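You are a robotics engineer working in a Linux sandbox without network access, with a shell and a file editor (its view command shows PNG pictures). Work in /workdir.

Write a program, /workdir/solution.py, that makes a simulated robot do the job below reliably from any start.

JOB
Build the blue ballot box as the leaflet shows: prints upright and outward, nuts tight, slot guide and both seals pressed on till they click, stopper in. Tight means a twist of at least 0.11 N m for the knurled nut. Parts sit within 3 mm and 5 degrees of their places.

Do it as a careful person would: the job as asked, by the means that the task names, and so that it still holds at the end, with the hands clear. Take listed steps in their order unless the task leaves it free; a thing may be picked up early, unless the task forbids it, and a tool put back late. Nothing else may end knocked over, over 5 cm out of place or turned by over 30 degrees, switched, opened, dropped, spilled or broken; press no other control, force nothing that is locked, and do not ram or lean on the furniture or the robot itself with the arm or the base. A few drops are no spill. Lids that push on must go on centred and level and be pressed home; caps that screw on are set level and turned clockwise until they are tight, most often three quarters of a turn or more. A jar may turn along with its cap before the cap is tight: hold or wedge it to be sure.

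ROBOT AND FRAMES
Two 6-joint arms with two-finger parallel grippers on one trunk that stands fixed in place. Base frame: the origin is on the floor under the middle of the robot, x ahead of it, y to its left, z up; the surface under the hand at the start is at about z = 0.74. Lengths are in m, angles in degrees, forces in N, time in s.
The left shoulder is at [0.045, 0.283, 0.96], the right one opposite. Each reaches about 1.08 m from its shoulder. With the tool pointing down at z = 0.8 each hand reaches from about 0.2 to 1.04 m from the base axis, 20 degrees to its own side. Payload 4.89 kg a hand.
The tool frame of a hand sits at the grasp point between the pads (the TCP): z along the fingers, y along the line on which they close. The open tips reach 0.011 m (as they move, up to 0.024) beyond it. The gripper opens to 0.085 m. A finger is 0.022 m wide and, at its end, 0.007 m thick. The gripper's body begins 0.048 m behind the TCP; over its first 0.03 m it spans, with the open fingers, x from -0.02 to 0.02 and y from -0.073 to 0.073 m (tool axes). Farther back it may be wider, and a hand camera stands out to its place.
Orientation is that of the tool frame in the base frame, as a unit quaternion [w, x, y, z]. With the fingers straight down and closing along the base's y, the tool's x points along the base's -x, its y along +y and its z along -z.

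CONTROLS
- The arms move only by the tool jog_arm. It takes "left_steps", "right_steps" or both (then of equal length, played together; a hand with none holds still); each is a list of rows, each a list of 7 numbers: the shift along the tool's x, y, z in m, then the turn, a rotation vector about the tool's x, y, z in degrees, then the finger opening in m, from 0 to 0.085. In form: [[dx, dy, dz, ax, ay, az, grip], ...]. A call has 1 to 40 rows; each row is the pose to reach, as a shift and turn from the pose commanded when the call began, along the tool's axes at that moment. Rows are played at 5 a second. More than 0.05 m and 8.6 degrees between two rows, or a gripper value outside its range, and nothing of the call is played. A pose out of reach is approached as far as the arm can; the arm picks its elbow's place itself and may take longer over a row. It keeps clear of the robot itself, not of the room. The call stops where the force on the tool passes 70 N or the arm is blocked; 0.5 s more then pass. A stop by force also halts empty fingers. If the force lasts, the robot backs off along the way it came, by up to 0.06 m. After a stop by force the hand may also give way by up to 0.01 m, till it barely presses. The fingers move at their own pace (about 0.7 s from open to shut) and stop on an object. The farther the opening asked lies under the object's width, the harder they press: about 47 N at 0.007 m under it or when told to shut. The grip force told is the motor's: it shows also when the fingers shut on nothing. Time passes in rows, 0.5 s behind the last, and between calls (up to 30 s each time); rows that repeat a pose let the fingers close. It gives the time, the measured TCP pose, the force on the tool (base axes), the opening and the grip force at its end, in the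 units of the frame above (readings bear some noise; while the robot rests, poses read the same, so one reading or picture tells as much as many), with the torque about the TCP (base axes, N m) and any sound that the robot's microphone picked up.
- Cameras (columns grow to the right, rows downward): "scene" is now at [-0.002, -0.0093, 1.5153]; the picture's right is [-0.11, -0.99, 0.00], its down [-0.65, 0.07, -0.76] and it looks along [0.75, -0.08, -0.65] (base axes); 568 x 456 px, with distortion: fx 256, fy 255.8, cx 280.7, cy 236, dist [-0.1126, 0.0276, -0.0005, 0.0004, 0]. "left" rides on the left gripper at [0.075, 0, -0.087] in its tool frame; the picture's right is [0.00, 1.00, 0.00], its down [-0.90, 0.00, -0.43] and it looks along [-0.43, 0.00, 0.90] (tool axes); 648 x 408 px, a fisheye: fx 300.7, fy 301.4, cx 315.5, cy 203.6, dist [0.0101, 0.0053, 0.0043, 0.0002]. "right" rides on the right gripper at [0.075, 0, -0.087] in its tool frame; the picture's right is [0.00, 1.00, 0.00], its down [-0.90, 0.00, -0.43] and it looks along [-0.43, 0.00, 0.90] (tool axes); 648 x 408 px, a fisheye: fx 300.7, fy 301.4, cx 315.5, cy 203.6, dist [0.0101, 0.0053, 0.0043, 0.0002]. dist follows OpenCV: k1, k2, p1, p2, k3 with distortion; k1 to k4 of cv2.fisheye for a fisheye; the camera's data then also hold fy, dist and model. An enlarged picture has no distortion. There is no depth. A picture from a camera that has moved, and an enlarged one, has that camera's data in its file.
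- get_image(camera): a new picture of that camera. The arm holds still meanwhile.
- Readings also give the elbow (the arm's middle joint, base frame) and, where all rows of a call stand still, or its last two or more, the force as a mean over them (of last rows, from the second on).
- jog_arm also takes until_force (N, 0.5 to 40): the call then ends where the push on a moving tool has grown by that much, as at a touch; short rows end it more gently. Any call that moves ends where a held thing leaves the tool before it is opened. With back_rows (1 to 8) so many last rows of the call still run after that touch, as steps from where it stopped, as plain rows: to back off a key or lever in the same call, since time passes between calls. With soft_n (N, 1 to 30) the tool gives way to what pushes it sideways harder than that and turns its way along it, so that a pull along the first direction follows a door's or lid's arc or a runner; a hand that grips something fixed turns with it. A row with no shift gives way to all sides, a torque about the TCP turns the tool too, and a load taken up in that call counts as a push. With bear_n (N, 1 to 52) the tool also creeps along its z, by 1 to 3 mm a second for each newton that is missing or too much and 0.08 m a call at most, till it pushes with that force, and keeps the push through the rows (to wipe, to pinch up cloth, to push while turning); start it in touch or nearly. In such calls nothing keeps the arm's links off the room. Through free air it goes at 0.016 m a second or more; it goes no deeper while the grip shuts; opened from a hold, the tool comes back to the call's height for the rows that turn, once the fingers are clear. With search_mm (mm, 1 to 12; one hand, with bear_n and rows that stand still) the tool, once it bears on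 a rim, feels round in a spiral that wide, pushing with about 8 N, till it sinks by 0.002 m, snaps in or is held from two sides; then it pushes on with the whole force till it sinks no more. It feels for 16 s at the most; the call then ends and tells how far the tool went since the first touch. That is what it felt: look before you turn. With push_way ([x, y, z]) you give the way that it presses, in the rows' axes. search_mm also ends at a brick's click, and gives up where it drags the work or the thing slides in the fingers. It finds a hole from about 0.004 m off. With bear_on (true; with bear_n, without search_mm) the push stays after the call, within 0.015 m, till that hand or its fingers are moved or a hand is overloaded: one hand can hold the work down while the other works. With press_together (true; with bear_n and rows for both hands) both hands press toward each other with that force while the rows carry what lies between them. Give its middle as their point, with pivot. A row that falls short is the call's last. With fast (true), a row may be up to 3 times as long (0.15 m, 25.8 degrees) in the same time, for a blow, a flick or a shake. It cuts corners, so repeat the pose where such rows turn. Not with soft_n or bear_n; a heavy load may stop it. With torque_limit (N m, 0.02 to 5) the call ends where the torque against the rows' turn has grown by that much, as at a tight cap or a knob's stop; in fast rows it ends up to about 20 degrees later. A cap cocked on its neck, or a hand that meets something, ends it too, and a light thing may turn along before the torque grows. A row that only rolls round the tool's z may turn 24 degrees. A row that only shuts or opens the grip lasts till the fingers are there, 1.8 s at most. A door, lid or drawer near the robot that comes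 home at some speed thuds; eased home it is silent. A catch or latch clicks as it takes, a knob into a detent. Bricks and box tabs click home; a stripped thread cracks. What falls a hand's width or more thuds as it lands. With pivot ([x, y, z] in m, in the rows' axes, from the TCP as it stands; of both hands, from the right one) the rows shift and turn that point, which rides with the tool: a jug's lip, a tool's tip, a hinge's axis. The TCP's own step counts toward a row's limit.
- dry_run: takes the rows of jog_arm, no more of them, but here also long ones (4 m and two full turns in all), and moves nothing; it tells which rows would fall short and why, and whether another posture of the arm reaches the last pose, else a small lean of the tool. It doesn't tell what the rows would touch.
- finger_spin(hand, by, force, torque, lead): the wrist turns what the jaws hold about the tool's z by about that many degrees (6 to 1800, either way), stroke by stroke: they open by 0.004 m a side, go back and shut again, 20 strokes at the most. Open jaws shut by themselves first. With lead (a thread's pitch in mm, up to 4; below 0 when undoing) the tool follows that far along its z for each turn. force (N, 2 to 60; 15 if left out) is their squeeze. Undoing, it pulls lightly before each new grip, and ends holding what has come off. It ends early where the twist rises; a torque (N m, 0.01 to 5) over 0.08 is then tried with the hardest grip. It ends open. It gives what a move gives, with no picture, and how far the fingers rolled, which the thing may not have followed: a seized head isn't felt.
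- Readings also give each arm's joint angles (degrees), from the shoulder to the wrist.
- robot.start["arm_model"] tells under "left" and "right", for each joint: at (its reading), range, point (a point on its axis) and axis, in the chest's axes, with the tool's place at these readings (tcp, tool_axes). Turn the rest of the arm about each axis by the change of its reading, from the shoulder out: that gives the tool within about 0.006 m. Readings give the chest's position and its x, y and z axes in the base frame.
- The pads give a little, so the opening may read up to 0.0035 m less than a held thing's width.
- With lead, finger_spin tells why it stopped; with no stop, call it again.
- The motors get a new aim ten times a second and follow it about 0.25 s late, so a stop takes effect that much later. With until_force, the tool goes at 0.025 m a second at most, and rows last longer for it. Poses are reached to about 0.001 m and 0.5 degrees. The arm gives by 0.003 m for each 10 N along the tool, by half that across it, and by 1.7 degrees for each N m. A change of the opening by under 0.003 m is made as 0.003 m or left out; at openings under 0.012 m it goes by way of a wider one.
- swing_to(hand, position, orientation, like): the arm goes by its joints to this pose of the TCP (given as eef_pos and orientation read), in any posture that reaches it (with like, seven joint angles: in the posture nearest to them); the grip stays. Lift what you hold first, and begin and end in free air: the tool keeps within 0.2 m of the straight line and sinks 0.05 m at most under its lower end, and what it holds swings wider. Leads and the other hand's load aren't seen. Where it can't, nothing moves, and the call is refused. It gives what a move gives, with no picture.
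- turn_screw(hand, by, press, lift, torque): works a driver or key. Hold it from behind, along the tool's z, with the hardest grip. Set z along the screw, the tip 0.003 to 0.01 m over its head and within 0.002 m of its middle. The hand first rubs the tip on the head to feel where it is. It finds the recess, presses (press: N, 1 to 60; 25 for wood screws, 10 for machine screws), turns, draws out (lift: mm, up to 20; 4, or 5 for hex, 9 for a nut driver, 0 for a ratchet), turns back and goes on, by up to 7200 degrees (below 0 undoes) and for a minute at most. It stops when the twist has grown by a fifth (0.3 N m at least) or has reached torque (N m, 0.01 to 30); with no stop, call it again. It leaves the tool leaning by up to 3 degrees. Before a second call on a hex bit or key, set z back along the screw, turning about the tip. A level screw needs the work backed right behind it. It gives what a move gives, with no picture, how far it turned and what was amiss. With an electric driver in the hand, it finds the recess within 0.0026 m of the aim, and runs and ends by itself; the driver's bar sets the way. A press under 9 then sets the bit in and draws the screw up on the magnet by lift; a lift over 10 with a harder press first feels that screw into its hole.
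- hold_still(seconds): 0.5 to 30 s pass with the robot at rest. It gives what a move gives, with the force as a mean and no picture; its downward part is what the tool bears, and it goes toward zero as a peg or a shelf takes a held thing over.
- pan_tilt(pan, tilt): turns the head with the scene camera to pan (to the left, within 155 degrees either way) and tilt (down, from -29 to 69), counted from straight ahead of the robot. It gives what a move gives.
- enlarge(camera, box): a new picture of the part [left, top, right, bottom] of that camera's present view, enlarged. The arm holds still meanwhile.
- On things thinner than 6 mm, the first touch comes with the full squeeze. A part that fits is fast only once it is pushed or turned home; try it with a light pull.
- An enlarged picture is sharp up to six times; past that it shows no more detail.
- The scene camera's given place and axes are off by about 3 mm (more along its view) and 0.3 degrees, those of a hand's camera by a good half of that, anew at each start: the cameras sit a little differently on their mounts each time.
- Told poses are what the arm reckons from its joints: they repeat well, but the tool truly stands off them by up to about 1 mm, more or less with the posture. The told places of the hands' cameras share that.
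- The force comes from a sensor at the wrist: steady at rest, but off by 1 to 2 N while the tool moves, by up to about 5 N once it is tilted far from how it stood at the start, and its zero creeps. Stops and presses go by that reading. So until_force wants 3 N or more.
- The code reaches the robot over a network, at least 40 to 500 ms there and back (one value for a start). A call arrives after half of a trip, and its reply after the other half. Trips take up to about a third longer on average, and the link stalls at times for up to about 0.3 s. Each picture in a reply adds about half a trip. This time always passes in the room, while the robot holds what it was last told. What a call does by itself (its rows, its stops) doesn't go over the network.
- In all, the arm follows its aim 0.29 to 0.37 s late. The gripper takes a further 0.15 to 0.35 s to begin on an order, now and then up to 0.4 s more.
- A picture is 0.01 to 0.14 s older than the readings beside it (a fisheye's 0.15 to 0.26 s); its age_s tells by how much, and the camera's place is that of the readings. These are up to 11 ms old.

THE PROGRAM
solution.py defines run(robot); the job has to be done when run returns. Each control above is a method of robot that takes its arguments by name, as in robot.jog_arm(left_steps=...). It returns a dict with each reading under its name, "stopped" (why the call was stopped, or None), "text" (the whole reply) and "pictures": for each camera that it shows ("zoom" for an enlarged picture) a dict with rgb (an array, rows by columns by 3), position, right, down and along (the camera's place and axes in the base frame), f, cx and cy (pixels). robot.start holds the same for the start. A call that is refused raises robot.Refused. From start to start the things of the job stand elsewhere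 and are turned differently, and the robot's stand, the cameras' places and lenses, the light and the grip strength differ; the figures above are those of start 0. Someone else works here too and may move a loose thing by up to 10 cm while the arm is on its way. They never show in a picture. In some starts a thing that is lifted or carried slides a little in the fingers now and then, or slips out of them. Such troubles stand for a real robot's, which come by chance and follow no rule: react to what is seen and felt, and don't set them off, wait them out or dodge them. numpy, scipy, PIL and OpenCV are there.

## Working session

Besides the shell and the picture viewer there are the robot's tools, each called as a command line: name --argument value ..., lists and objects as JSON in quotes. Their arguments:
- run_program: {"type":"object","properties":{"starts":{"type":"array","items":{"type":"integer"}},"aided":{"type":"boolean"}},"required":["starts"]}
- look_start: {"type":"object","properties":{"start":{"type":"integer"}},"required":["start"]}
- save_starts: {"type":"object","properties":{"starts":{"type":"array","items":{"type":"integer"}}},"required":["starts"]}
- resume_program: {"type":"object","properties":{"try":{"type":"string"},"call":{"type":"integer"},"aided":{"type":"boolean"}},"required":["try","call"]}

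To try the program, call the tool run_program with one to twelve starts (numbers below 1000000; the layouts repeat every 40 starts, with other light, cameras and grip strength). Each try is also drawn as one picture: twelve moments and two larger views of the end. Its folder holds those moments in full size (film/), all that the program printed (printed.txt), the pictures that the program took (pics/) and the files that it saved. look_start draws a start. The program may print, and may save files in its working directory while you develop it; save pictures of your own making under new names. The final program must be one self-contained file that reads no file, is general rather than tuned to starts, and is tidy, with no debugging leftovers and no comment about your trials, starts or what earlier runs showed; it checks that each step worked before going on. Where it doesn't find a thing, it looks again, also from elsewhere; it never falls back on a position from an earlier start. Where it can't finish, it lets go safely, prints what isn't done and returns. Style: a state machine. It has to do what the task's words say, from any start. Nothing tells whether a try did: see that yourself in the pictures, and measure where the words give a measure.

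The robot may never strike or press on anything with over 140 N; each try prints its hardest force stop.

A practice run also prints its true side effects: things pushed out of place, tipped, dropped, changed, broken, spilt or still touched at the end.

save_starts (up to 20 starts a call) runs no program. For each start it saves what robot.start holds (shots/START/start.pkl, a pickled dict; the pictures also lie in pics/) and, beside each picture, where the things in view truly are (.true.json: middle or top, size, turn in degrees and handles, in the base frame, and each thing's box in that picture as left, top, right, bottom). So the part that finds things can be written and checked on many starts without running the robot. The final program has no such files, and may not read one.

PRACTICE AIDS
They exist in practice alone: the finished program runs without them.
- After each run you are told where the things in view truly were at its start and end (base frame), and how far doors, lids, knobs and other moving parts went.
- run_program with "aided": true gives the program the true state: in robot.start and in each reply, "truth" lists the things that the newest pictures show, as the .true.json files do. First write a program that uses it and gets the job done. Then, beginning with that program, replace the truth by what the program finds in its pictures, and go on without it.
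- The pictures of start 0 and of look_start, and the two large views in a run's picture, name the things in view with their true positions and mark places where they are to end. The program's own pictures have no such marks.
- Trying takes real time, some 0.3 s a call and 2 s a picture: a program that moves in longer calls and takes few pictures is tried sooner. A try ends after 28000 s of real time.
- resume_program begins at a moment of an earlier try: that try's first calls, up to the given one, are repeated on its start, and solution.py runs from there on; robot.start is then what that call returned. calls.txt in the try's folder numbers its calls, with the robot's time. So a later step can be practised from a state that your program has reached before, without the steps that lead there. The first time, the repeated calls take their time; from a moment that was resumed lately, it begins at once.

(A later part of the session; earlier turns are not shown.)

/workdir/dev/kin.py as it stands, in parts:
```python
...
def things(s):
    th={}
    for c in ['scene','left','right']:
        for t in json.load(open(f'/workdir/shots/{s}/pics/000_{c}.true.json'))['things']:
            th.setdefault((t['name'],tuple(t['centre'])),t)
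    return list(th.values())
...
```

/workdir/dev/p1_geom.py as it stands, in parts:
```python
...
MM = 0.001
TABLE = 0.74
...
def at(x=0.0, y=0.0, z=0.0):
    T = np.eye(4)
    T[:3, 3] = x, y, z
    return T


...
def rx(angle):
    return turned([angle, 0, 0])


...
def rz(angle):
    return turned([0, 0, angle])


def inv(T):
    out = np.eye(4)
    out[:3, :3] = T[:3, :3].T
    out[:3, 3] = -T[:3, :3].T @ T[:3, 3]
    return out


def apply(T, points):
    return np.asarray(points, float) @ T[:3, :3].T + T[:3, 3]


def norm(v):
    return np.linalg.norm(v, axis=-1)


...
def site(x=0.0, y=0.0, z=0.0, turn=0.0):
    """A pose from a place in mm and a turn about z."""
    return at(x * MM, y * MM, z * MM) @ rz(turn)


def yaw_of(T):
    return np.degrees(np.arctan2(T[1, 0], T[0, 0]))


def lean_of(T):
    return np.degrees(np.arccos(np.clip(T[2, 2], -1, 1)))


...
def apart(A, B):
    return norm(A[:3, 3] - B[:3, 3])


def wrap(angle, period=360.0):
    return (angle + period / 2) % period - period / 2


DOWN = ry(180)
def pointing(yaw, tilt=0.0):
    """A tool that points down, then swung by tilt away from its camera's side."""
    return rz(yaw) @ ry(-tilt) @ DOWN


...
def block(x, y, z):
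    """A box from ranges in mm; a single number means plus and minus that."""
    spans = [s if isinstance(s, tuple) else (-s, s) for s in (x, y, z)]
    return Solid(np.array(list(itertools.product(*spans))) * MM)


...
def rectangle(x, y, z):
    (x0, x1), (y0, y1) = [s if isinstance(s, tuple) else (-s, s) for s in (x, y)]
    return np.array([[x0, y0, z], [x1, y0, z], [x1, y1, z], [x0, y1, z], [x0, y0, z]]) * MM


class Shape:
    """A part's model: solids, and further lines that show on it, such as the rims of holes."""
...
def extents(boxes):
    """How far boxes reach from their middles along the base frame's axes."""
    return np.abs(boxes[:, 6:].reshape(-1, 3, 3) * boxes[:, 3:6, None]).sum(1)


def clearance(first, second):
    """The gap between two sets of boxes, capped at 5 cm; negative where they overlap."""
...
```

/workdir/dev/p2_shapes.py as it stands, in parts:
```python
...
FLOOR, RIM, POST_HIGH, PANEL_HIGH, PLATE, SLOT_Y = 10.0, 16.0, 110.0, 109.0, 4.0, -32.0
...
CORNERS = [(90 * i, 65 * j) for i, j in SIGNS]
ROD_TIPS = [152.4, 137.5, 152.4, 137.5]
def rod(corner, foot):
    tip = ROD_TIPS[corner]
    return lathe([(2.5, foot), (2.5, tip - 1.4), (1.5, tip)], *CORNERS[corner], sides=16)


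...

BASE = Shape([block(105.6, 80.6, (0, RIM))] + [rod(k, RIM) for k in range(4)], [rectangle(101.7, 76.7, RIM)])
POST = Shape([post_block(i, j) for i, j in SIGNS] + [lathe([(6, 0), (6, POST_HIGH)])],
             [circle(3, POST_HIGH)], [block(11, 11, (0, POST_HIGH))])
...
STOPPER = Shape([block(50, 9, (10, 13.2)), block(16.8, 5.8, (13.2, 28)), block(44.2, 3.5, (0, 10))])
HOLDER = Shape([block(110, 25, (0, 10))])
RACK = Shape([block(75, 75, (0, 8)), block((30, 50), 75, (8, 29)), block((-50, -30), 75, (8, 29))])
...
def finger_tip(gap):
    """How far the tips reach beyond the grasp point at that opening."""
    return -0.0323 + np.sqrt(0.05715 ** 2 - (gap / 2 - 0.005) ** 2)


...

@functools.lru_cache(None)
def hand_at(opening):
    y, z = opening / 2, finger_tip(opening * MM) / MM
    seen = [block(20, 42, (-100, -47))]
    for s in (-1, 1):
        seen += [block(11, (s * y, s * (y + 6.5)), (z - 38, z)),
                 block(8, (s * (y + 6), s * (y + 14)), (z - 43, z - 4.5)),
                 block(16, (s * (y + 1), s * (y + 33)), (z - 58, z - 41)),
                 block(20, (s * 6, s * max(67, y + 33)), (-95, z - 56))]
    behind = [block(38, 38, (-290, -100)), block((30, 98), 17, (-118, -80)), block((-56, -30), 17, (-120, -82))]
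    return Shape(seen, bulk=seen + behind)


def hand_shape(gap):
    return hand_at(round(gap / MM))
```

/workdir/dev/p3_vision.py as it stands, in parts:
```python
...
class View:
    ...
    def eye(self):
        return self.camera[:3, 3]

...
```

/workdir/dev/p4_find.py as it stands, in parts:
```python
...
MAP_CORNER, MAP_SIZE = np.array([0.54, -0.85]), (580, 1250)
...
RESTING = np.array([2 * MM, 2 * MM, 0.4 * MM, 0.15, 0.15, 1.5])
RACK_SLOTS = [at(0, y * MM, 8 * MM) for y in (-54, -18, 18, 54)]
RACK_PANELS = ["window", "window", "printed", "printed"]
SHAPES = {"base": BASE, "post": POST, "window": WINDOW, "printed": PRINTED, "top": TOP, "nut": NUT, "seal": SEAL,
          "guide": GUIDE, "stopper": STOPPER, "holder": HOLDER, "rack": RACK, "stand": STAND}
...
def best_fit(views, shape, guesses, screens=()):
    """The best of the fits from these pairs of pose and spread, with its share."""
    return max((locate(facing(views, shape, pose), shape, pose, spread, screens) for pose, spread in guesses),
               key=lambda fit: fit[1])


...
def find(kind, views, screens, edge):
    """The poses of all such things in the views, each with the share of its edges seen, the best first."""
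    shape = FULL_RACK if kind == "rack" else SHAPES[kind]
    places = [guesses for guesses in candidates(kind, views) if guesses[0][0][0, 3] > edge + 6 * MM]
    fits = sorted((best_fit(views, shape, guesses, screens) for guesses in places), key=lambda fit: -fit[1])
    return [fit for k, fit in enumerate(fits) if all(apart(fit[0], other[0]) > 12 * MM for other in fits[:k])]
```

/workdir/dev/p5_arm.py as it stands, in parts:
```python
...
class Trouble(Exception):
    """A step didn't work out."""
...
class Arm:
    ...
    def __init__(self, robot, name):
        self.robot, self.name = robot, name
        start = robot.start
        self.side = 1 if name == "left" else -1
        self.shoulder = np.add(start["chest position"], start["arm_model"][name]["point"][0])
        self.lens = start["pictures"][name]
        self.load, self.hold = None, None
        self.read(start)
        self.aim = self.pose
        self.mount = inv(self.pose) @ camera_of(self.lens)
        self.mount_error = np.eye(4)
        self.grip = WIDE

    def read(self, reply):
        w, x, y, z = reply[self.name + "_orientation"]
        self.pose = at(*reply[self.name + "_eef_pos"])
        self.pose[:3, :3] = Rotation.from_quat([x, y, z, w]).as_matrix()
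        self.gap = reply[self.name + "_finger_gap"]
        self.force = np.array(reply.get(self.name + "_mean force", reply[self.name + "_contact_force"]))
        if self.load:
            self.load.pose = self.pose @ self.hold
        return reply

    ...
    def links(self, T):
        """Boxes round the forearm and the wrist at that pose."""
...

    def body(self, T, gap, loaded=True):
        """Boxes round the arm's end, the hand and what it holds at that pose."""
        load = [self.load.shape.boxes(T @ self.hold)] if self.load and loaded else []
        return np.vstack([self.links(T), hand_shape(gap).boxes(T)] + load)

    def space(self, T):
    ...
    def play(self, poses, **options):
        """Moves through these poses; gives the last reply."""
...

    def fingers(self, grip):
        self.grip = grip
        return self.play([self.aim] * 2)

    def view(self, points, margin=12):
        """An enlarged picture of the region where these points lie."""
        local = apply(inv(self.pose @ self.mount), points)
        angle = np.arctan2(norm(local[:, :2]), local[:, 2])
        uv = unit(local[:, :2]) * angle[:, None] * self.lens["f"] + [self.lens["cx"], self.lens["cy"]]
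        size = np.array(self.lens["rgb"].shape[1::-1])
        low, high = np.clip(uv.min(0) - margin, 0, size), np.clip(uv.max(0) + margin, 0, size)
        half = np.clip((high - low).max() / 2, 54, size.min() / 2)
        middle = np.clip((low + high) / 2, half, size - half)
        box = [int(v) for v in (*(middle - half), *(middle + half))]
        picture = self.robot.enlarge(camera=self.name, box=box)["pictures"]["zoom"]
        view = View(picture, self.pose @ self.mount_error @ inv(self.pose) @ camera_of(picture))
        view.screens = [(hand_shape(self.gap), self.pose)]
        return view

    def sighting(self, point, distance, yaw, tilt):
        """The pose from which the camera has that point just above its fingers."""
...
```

```bash
cd /workdir; python3 - <<'E'
s=open('dev/p2_shapes.py').read()
s='\n\n'+s.lstrip('\n')
s=s.replace('''BASE = Shape([block(105.6, 80.6, (0, RIM))] + [rod(k, RIM) for k in range(4)], [rectangle(101.7, 76.7, RIM)])
''','''RODS = [rod(k, RIM) for k in range(4)]
WALLS = [wall for s in (-1, 1) for wall in (block((101.7 * s, 105.6 * s), 80.6, (0, RIM)),
                                            block(105.6, (76.7 * s, 80.6 * s), (0, RIM)))]
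BASE = Shape([block(105.6, 80.6, (0, RIM))] + RODS, [rectangle(101.7, 76.7, RIM)],
             [block(105.6, 80.6, (0, FLOOR))] + WALLS + RODS)
FINISHED = Shape([block(105.6, 80.6, (0, 162))])
''')
s=s.replace("HOLDER = Shape([block(110, 25, (0, 10))])","HOLDER = Shape([block(110, 25, (0, 10))], bulk=[block(110, 25, (0, 10)), block(87, 3, (10, 42))])")
a=s.index("@functools.lru_cache(None)")
s=s[:a]+'''@functools.lru_cache(None)
def hand_at(opening):
    """The hand at that opening in mm; its first four boxes are the fingers."""
    y, z = opening / 2, finger_tip(opening * MM) / MM
    pairs = [(11, y, y + 6.5, z - 38, z), (8, y + 6, y + 14, z - 43, z - 4.5),
             (16, y + 1, y + 33, z - 58, z - 41), (20, 6, max(67, y + 33), -95, z - 56)]
    seen = [block(x, (s * inner, s * outer), (back, front)) for x, inner, outer, back, front in pairs for s in (-1, 1)]
    seen += [block(20, 42, (-100, -47))]
    behind = [block(38, 38, (-290, -100)), block((30, 98), 17, (-118, -80)), block((-56, -30), 17, (-120, -82))]
    return Shape(seen, bulk=seen + behind)


def hand_shape(gap):
    return hand_at(round(gap / MM))
'''
open('dev/p2_shapes.py','w').write(s)
s=open('dev/p3_vision.py').read(); open('dev/p3_vision.py','w').write('\n\n'+s.lstrip('\n'))
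s=open('dev/p4_find.py').read(); open('dev/p4_find.py','w').write('\n\n'+s.lstrip('\n'))

s=open('dev/p5_arm.py').read()
s='\n\n'+s.lstrip('\n')
s=s.replace('''        self.load, self.hold = None, None
''','''        self.load, self.hold = None, None
        self.heard = []
''')
s=s.replace('''        if self.load:
            self.load.pose''','''        self.heard += [line for line in reply.get("text", "").splitlines() if line.startswith("heard")]
        if self.load:
            self.load.pose''')
s=s.replace('''    def body(self, T, gap, loaded=True):
        """Boxes round the arm's end, the hand and what it holds at that pose."""
        load = [self.load.shape.boxes(T @ self.hold)] if self.load and loaded else []
        return np.vstack([self.links(T), hand_shape(gap).boxes(T)] + load)
''','''    def body(self, T, gap):
        """Boxes round the arm's end, the hand and what it holds at that pose."""
        load = [self.load.shape.boxes(T @ self.hold)] if self.load else []
        return np.vstack([self.links(T), hand_shape(gap).boxes(T)] + load)

    def strain(self, poses, gap, obstacles):
        """How awkward these poses are for the hand; infinite where it can't take them."""
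        slack = min(self.slack(T) for T in poses)
        twist = max(abs(self.twist(T)) for T in poses) if slack > 4 * MM else np.inf
        if twist > 172:
            return np.inf
        hand = [hand_shape(gap).boxes(T) for T in poses]
        fingers = np.vstack([boxes[:4] for boxes in hand])
        rest = np.vstack([boxes[4:] for boxes in hand] + [self.links(T) for T in poses])
        cost = twist / 400 + max(0, 1 - slack / 0.025)
        for boxes, least, ample in ((fingers, MM, 8 * MM), (rest, 5 * MM, 20 * MM)):
            room = clearance(boxes, obstacles)
            if min(room, (boxes[:, 2] - extents(boxes)[:, 2]).min() - TABLE) < least:
                return np.inf
            cost += 2 * max(0, 1 - room / ample)
        return cost
''')
s=s.replace('''    def fingers(self, grip):
        self.grip = grip
        return self.play([self.aim] * 2)
''','''    def fingers(self, grip):
        self.grip = grip
        self.play([self.aim] * 2)

    def grips(self, width):
        """Whether the fingers have stopped on something of about that width."""
        return max(0.5 * width, width - 4 * MM) < self.gap < width + 3 * MM

    def sink(self, depths, force):
        """Goes straight down by these depths till it meets that force; tells if it did."""
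        met = self.play([at(z=-depth) @ self.aim for depth in depths], until_force=force)["stopped"]
        if self.load and not self.grips(self.load.width):
            raise Trouble(f"the {self.load.kind} has left the fingers")
        return bool(met)

    def roll(self, angle, sinking=0.0, **options):
        """Turns the hand about its own axis; tells if it was stopped."""
        steps = np.linspace(0, 1, int(abs(angle) / 23) + 2)
        return bool(self.play([self.aim @ at(z=sinking * s) @ rz(angle * s) for s in steps], **options)["stopped"])
''')
open('dev/p5_arm.py','w').write(s)
E
cat > dev/p6_bench.py <<'E'


# ---------------------------------------------------------------- the things on the table

COUNTS = {"base": 1, "top": 1, "rack": 1, "post": 4, "guide": 1, "stopper": 1, "stand": 1, "seal": 2, "nut": 4}
PANELS = ("window", "printed")
ROUND = ("nut", "seal")
WORK_DEPTH = 0.47
BACKDROP = Shape([block((0, 300), 900, (50, 300))])
CLUTTER = Shape([block(250, (0, 500), (0, 68))])


class Thing:
    def __init__(self, kind, pose, carrier=None):
        self.kind, self.shape, self.pose, self.carrier = kind, SHAPES[kind], pose, carrier
        self.fitted = False
        self.width = 0.0

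    def boxes(self):
        return self.shape.boxes(self.pose)

    def spread(self, scale=1.0):
        """How far a fit may take it from where it is thought to be."""
        if self.kind in ROUND:
            return RESTING * [scale, scale, 1, 1, 1, 0.01]
        if self.kind in PANELS:
            return RESTING * [0.5 * scale, 0.5 * scale, 1, 2, 1, 0.5 * scale]
        if lean_of(self.pose) > 45:
            return np.array([2 * MM * scale, 0.5 * MM, 2 * MM * scale, 2, 1.5 * scale, 0.2])
        return RESTING * [scale, scale, 1, 6 if self.kind == "stopper" else 1, 1, scale]


class Bench:
    """What is known of the table and the things on it."""

    def __init__(self):
        self.things = []
        self.edge = MAP_CORNER[0]
        self.last_seen = {}

    def all(self, kind):
        return [thing for thing in self.things if thing.kind == kind]

    def one(self, kind):
        return self.all(kind)[0]

    def loose(self, kind):
        return [thing for thing in self.all(kind) if not thing.fitted]

    def add(self, kind, pose, carrier=None):
        self.things.append(Thing(kind, pose, carrier))
        return self.things[-1]

    def forget(self, thing):
        self.things.remove(thing)
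        self.last_seen[thing.kind] = thing.pose[:2, 3]

    def with_riders(self, thing):
        """The thing and all that it carries."""
        return [thing] + [each for rider in self.things if rider.carrier is thing for each in self.with_riders(rider)]

    def move(self, thing, pose):
        """Sets a thing's pose; what it carries and what it is fitted to go along."""
        change = pose @ inv(thing.pose)
        while thing.fitted:
            thing = thing.carrier
        for each in self.with_riders(thing):
            each.pose = change @ each.pose

    def boxes(self, *without):
        """Boxes round the things, and round what stands behind the work and to the left of it."""
        around = [BACKDROP.boxes(at(self.edge + WORK_DEPTH, 0, TABLE))]
        around += [CLUTTER.boxes(at(self.edge + 0.25, rack.pose[1, 3] + 0.17, TABLE)) for rack in self.all("rack")]
        return np.vstack(around + [thing.boxes() for thing in self.things if thing not in without])

    def screens(self, *without):
        return [(thing.shape, thing.pose) for thing in self.things if thing not in without]

    def missing(self):
        return [kind for kind, count in COUNTS.items() if len(self.all(kind)) < count]

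    def survey(self, views):
        """Finds in these views what isn't known yet."""
        for kind in self.missing():
            for pose, share in find(kind, views, self.screens(), self.edge):
                taken = kind != "stand" and any(apart(pose, thing.pose) < 0.018 for thing in self.things)
                if share > (0.42 if kind == "nut" else 0.55) and not taken and kind in self.missing():
                    self.add(kind, pose)
        if self.all("rack") and not self.all("window"):
            for slot, kind in zip(RACK_SLOTS, RACK_PANELS):
                pose = self.one("rack").pose @ slot
                self.add(kind, pose @ rz(180 * (pose[1, 0] > 0)), self.one("rack"))
        if len(self.loose("post")) == 4 and not self.all("holder"):
            feet = np.array([post.pose[:3, 3] for post in self.all("post")])
            way = np.linalg.svd(feet - feet.mean(0))[2][0]
            guess = at(*feet.mean(0)[:2], TABLE) @ rz(np.degrees(np.arctan2(way[1], way[0])))
            holder = self.add("holder", best_fit(views, HOLDER, [(guess, RESTING * [2, 2, 1, 1, 1, 1])], self.screens())[0])
            for post in self.all("post"):
                post.carrier = holder


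# ---------------------------------------------------------------- grips and seats

Grip = collections.namedtuple("Grip", "pose width cost")
STAND_OFF = 0.07
SPARE = 14 * MM
HOVER = 12 * MM
HANDOVER_INSET = 55


def pinches(width, low, high, sites, tilts=(0, 10, 20, 30, 40), cost=0.0):
    """Grips across y at these sites of a part, with the pads covering the heights low to high (mm)."""
    grips = []
    for tilt in tilts:
        slope, aside = np.radians(abs(tilt)), 0.15 * tilt
        inset = ((high - low) / 2 - (10 - abs(aside)) * np.sin(slope)) / np.cos(slope)
        tool = site(z=(high + low) / 2) @ pointing(0, tilt) @ site(-aside, 0, inset) @ at(z=-finger_tip(width * MM))
        grips += [Grip(T @ tool, width * MM, cost + abs(tilt) / 30) for T in sites]
    return grips


def all_round(step, T=np.eye(4)):
    return [T @ rz(turn) for turn in range(0, 360, step)]


RIM_SITES = [T for turn, y in ((0, 78.7), (90, 103.7), (180, 78.7), (270, 103.7)) for x in (-30, 0, 30)
             for T in all_round(180, rz(turn) @ site(x, y))]
GRIPS = {
    "base": pinches(3.9, FLOOR + 1.5, RIM, RIM_SITES, (0, -10, 10)),
    "rack": pinches(20, 12, 29, [T for x in (-40, 40) for T in all_round(180, site(x, -65, 0, 90))], (0, 15, 30)),
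    "post": pinches(22, 84, 110, all_round(90)),
    "window": pinches(3, 88, 109, [site(14 - 58)], (40, 30, 50)),
    "printed": pinches(3, 88, 109, [site(14 - 83)], (40, 30, 50)),
    "top": [grip for roll in (0, 12, -12, 24, -24)
            for grip in pinches(9, -15, 15, all_round(180, site(0, 14, 35) @ rx(roll)), (0, 10, 20, 30), abs(roll) / 20)],
    "nut": pinches(19.5, 3.5, 14, all_round(15)),
    "seal": pinches(16, 3.5, 15, all_round(15)),
    "guide": pinches(28, 9, 19, all_round(180)),
    "stopper": pinches(11.6, 14.5, 28, all_round(180))
    + pinches(33.6, 0, 0, [T for s in (-1, 1) for T in all_round(180, site(0, s, 22) @ rx(-45 * s) @ rz(90))], (0,), 2),
}
LIFTS = {"base": 0, "rack": 0, "post": 0.045, "window": 0.035, "printed": 0.035, "top": 0.03, "nut": 0.025,
         "seal": 0.025, "guide": 0.025, "stopper": 0.03}


def taking_over(kind):
    """The right hand's grip on a panel, near enough to one end for its camera to see that edge."""
    return pinches(3, 88, 109, [site(SHAPES[kind].high[0] / MM - HANDOVER_INSET, turn=180)], (0,))[0]


def approach(T):
    """The poses that a hand passes when it comes to T along its fingers."""
    return [T @ at(z=-d) for d in (0, 0.02, 0.045, STAND_OFF)]


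class Seat:
    """Where a part belongs on its host, and how far above that it enters and first comes to rest (mm)."""

    def __init__(self, kind, host, pose, symmetry, entry, rest=0.0, corner=None):
        self.kind, self.host, self.pose, self.symmetry, self.corner = kind, host, pose, symmetry, corner
        self.entry, self.rest = entry * MM, rest * MM
        self.part = None
        self.done = False

    def poses(self, bench):
        return all_round(self.symmetry, bench.one(self.host).pose @ self.pose)

    def way(self, pose):
        """The part's poses from over the seat down into it."""
        return [at(z=self.entry + HOVER) @ pose, at(z=self.rest) @ pose]


def box_seats():
    deck = FLOOR + POST_HIGH
    over = deck + PLATE
    rods = [(k, *CORNERS[k], ROD_TIPS[k]) for k in (0, 2, 1, 3)]
    seats = [Seat("post", "base", site(x, y, FLOOR), 90, tip - FLOOR) for k, x, y, tip in rods]
    seats += [Seat("window", "base", rz(turn) @ site(0, -90, FLOOR), 180, POST_HIGH) for turn in (90, 270)]
    seats += [Seat("printed", "base", rz(turn) @ site(0, -65, FLOOR), 360, POST_HIGH) for turn in (0, 180)]
    seats += [Seat("top", "base", site(z=deck), 180, max(ROD_TIPS) - deck)]
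    seats += [Seat("nut", "base", site(x, y, over), 15, tip - over, 5, k) for k, x, y, tip in rods]
    seats += [Seat("seal", "base", site(x, y, tip - 9.2), 15, 9.2, 1.1, k) for k, x, y, tip in rods[:2]]
    seats += [Seat("guide", "top", site(0, SLOT_Y, PLATE - 7), 180, 7, 1.2)]
    return seats + [Seat("stopper", "guide", site(z=9), 180, 10)]
E
cat > dev/p7_plan.py <<'E'


# ---------------------------------------------------------------- planning

def best_grip(arm, thing, ways, here, there):
    """The easiest grip that takes the thing from among the boxes here along one of the ways among those there."""
    best, choice = np.inf, None
    for grip in sorted(GRIPS[thing.kind], key=lambda grip: grip.cost):
        if grip.cost >= best:
            break
        T = thing.pose @ grip.pose
        taking = grip.cost + arm.strain(approach(T) + [at(z=LIFTS[thing.kind]) @ T], grip.width + SPARE, here)
        for way in ways:
            if taking >= best:
                break
            poses = [pose @ grip.pose for pose in way]
            cost = taking + (arm.strain(poses[:-1] + approach(poses[-1]), grip.width + 8 * MM, there) if way else 0)
            if cost < best - 0.05:
                best, choice = cost, (grip, way)
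    return choice


def sliding(start, goal, step=0.01):
    """Poses along the table from start to goal."""
    shift, turn = (goal - start)[:3, 3], wrap(yaw_of(goal) - yaw_of(start))
    count = int(max(norm(shift) / step, abs(turn) * 0.002 / step)) + 1
    return [at(*shift * s) @ start @ rz(turn * s) for s in np.arange(1, count + 1) / count]


def swept(shape, start, goal):
    return np.vstack([shape.boxes(T) for T in sliding(start, goal, 0.015)])


def slides(pose, distance, turn, step):
    """Poses round this one within that distance and turn, each with its cost, the nearest first."""
    line = step * np.arange(-int(distance / step), int(distance / step) + 1)
    moves = [(np.hypot(x, y) + 0.002 * abs(a), x, y, a) for x in line for y in line for a in range(-turn, turn + 1, 5)
             if np.hypot(x, y) <= distance]
    return ((cost, at(x, y) @ pose @ rz(a)) for cost, x, y, a in sorted(moves))


def can_slide(bench, thing, goal, fixtures):
    """Whether the thing stays on the table and keeps off the fixtures on its way to the goal."""
    margin = min(8 * MM, clearance(thing.boxes(), fixtures) - MM)
    return (apply(goal, thing.shape.corners)[:, 0].min() > bench.edge + 0.01
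            and clearance(swept(thing.shape, thing.pose, goal), fixtures) > margin)


def can_build(arm, seats, pose, margin):
    """Whether the arm, pointing down, can work at every rod and side of a base that stands there."""
    if any(arm.slack(pose @ site(x, y, 195) @ DOWN) < margin for x, y in CORNERS):
        return False
    for seat in seats:
        if seat.kind in PANELS:
            tools = [seat.way(T)[0] @ taking_over(seat.kind).pose for T in all_round(seat.symmetry, pose @ seat.pose)]
            if not any(arm.slack(T) > margin and abs(arm.twist(T)) < 172 - 600 * margin for T in tools):
                return False
    return True


def small_parts(bench):
    return [thing for kind in ("nut", "seal", "guide", "stopper") for thing in bench.loose(kind)]


def base_place(bench, arm, seats):
    """Where to build: where the base stands, or else the place in reach that is easiest to slide it to."""
    base = bench.one("base")
    if can_build(arm, seats, base.pose, 8 * MM):
        return base.pose
    small = small_parts(bench)
    fixtures = bench.boxes(base, *small)
    best, choice = np.inf, None
    for cost, pose in slides(base.pose, 0.24, 45, 0.012):
        if cost >= best:
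            break
        if can_build(arm, seats, pose, 14 * MM) and can_slide(bench, base, pose, fixtures):
            path = swept(BASE, base.pose, pose)
            cost += 0.03 * sum(clearance(path, thing.boxes()) < 8 * MM for thing in small)
            if cost < best:
                best, choice = cost, pose
    if choice is None:
        raise Trouble("there is no room for the base within reach")
    return choice


def rack_place(bench, arm):
    """Where the rack has to stand for its panels to be in reach, with as small a move as will do."""
    rack = bench.one("rack")
    family = bench.with_riders(rack)
    panels = [thing for thing in family if thing.kind == "printed"]

    def in_reach(pose, margin):
        tools = [[pose @ inv(rack.pose) @ thing.pose @ grip.pose for grip in GRIPS[thing.kind]] for thing in panels]
        return all(any(arm.slack(T) > margin for T in options) for options in tools)

    if in_reach(rack.pose, 7 * MM):
        return rack.pose
    fixtures = bench.boxes(*family, *small_parts(bench))
    for margin in (16 * MM, 9 * MM):
        for _, pose in slides(rack.pose, 0.042, 25, 0.007):
            if in_reach(pose, margin) and can_slide(bench, rack, pose, fixtures):
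                return pose
    raise Trouble("the panels are out of reach")


def in_the_way(bench, arm, goal):
    """A small part that lies where the base has to go, or that the finished box would shut in."""
    base = bench.one("base")
    path, box = swept(BASE, base.pose, goal), FINISHED.boxes(goal)
    for thing in small_parts(bench):
        if goal is not base.pose and clearance(path, thing.boxes()) < 8 * MM:
            return thing
        now, later = bench.boxes(thing), np.vstack([bench.boxes(thing, base), box])
        if not best_grip(arm, thing, [[]], later, later) and best_grip(arm, thing, [[]], now, now):
            return thing
    return None


def free_places(bench, arm, thing, avoid, count=4):
    """Poses for the thing on free spots of the table, the nearest first."""
    others = bench.boxes(thing)
    height = TABLE - apply(thing.pose, thing.shape.points)[:, 2].min()
    spots = [(x, y) for x in np.arange(bench.edge + 0.05, bench.edge + 0.4, 0.025) for y in np.arange(-0.72, 0.0, 0.025)]
    places = []
    for spot in sorted(spots, key=lambda spot: norm(spot - thing.pose[:2, 3])):
        pose = at(*(spot - thing.pose[:2, 3]), height) @ thing.pose
        boxes = thing.shape.boxes(pose)
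        if (arm.slack(at(*spot, TABLE + 0.1) @ DOWN) > 0.03 and (boxes[:, 0] - extents(boxes)[:, 0]).min() > bench.edge + 0.02
                and clearance(boxes, others) > 0.03 and clearance(boxes, avoid) >= 0.05):
            places.append(pose)
            if len(places) == count:
                break
    return places
E
```

```text
(no output)
```

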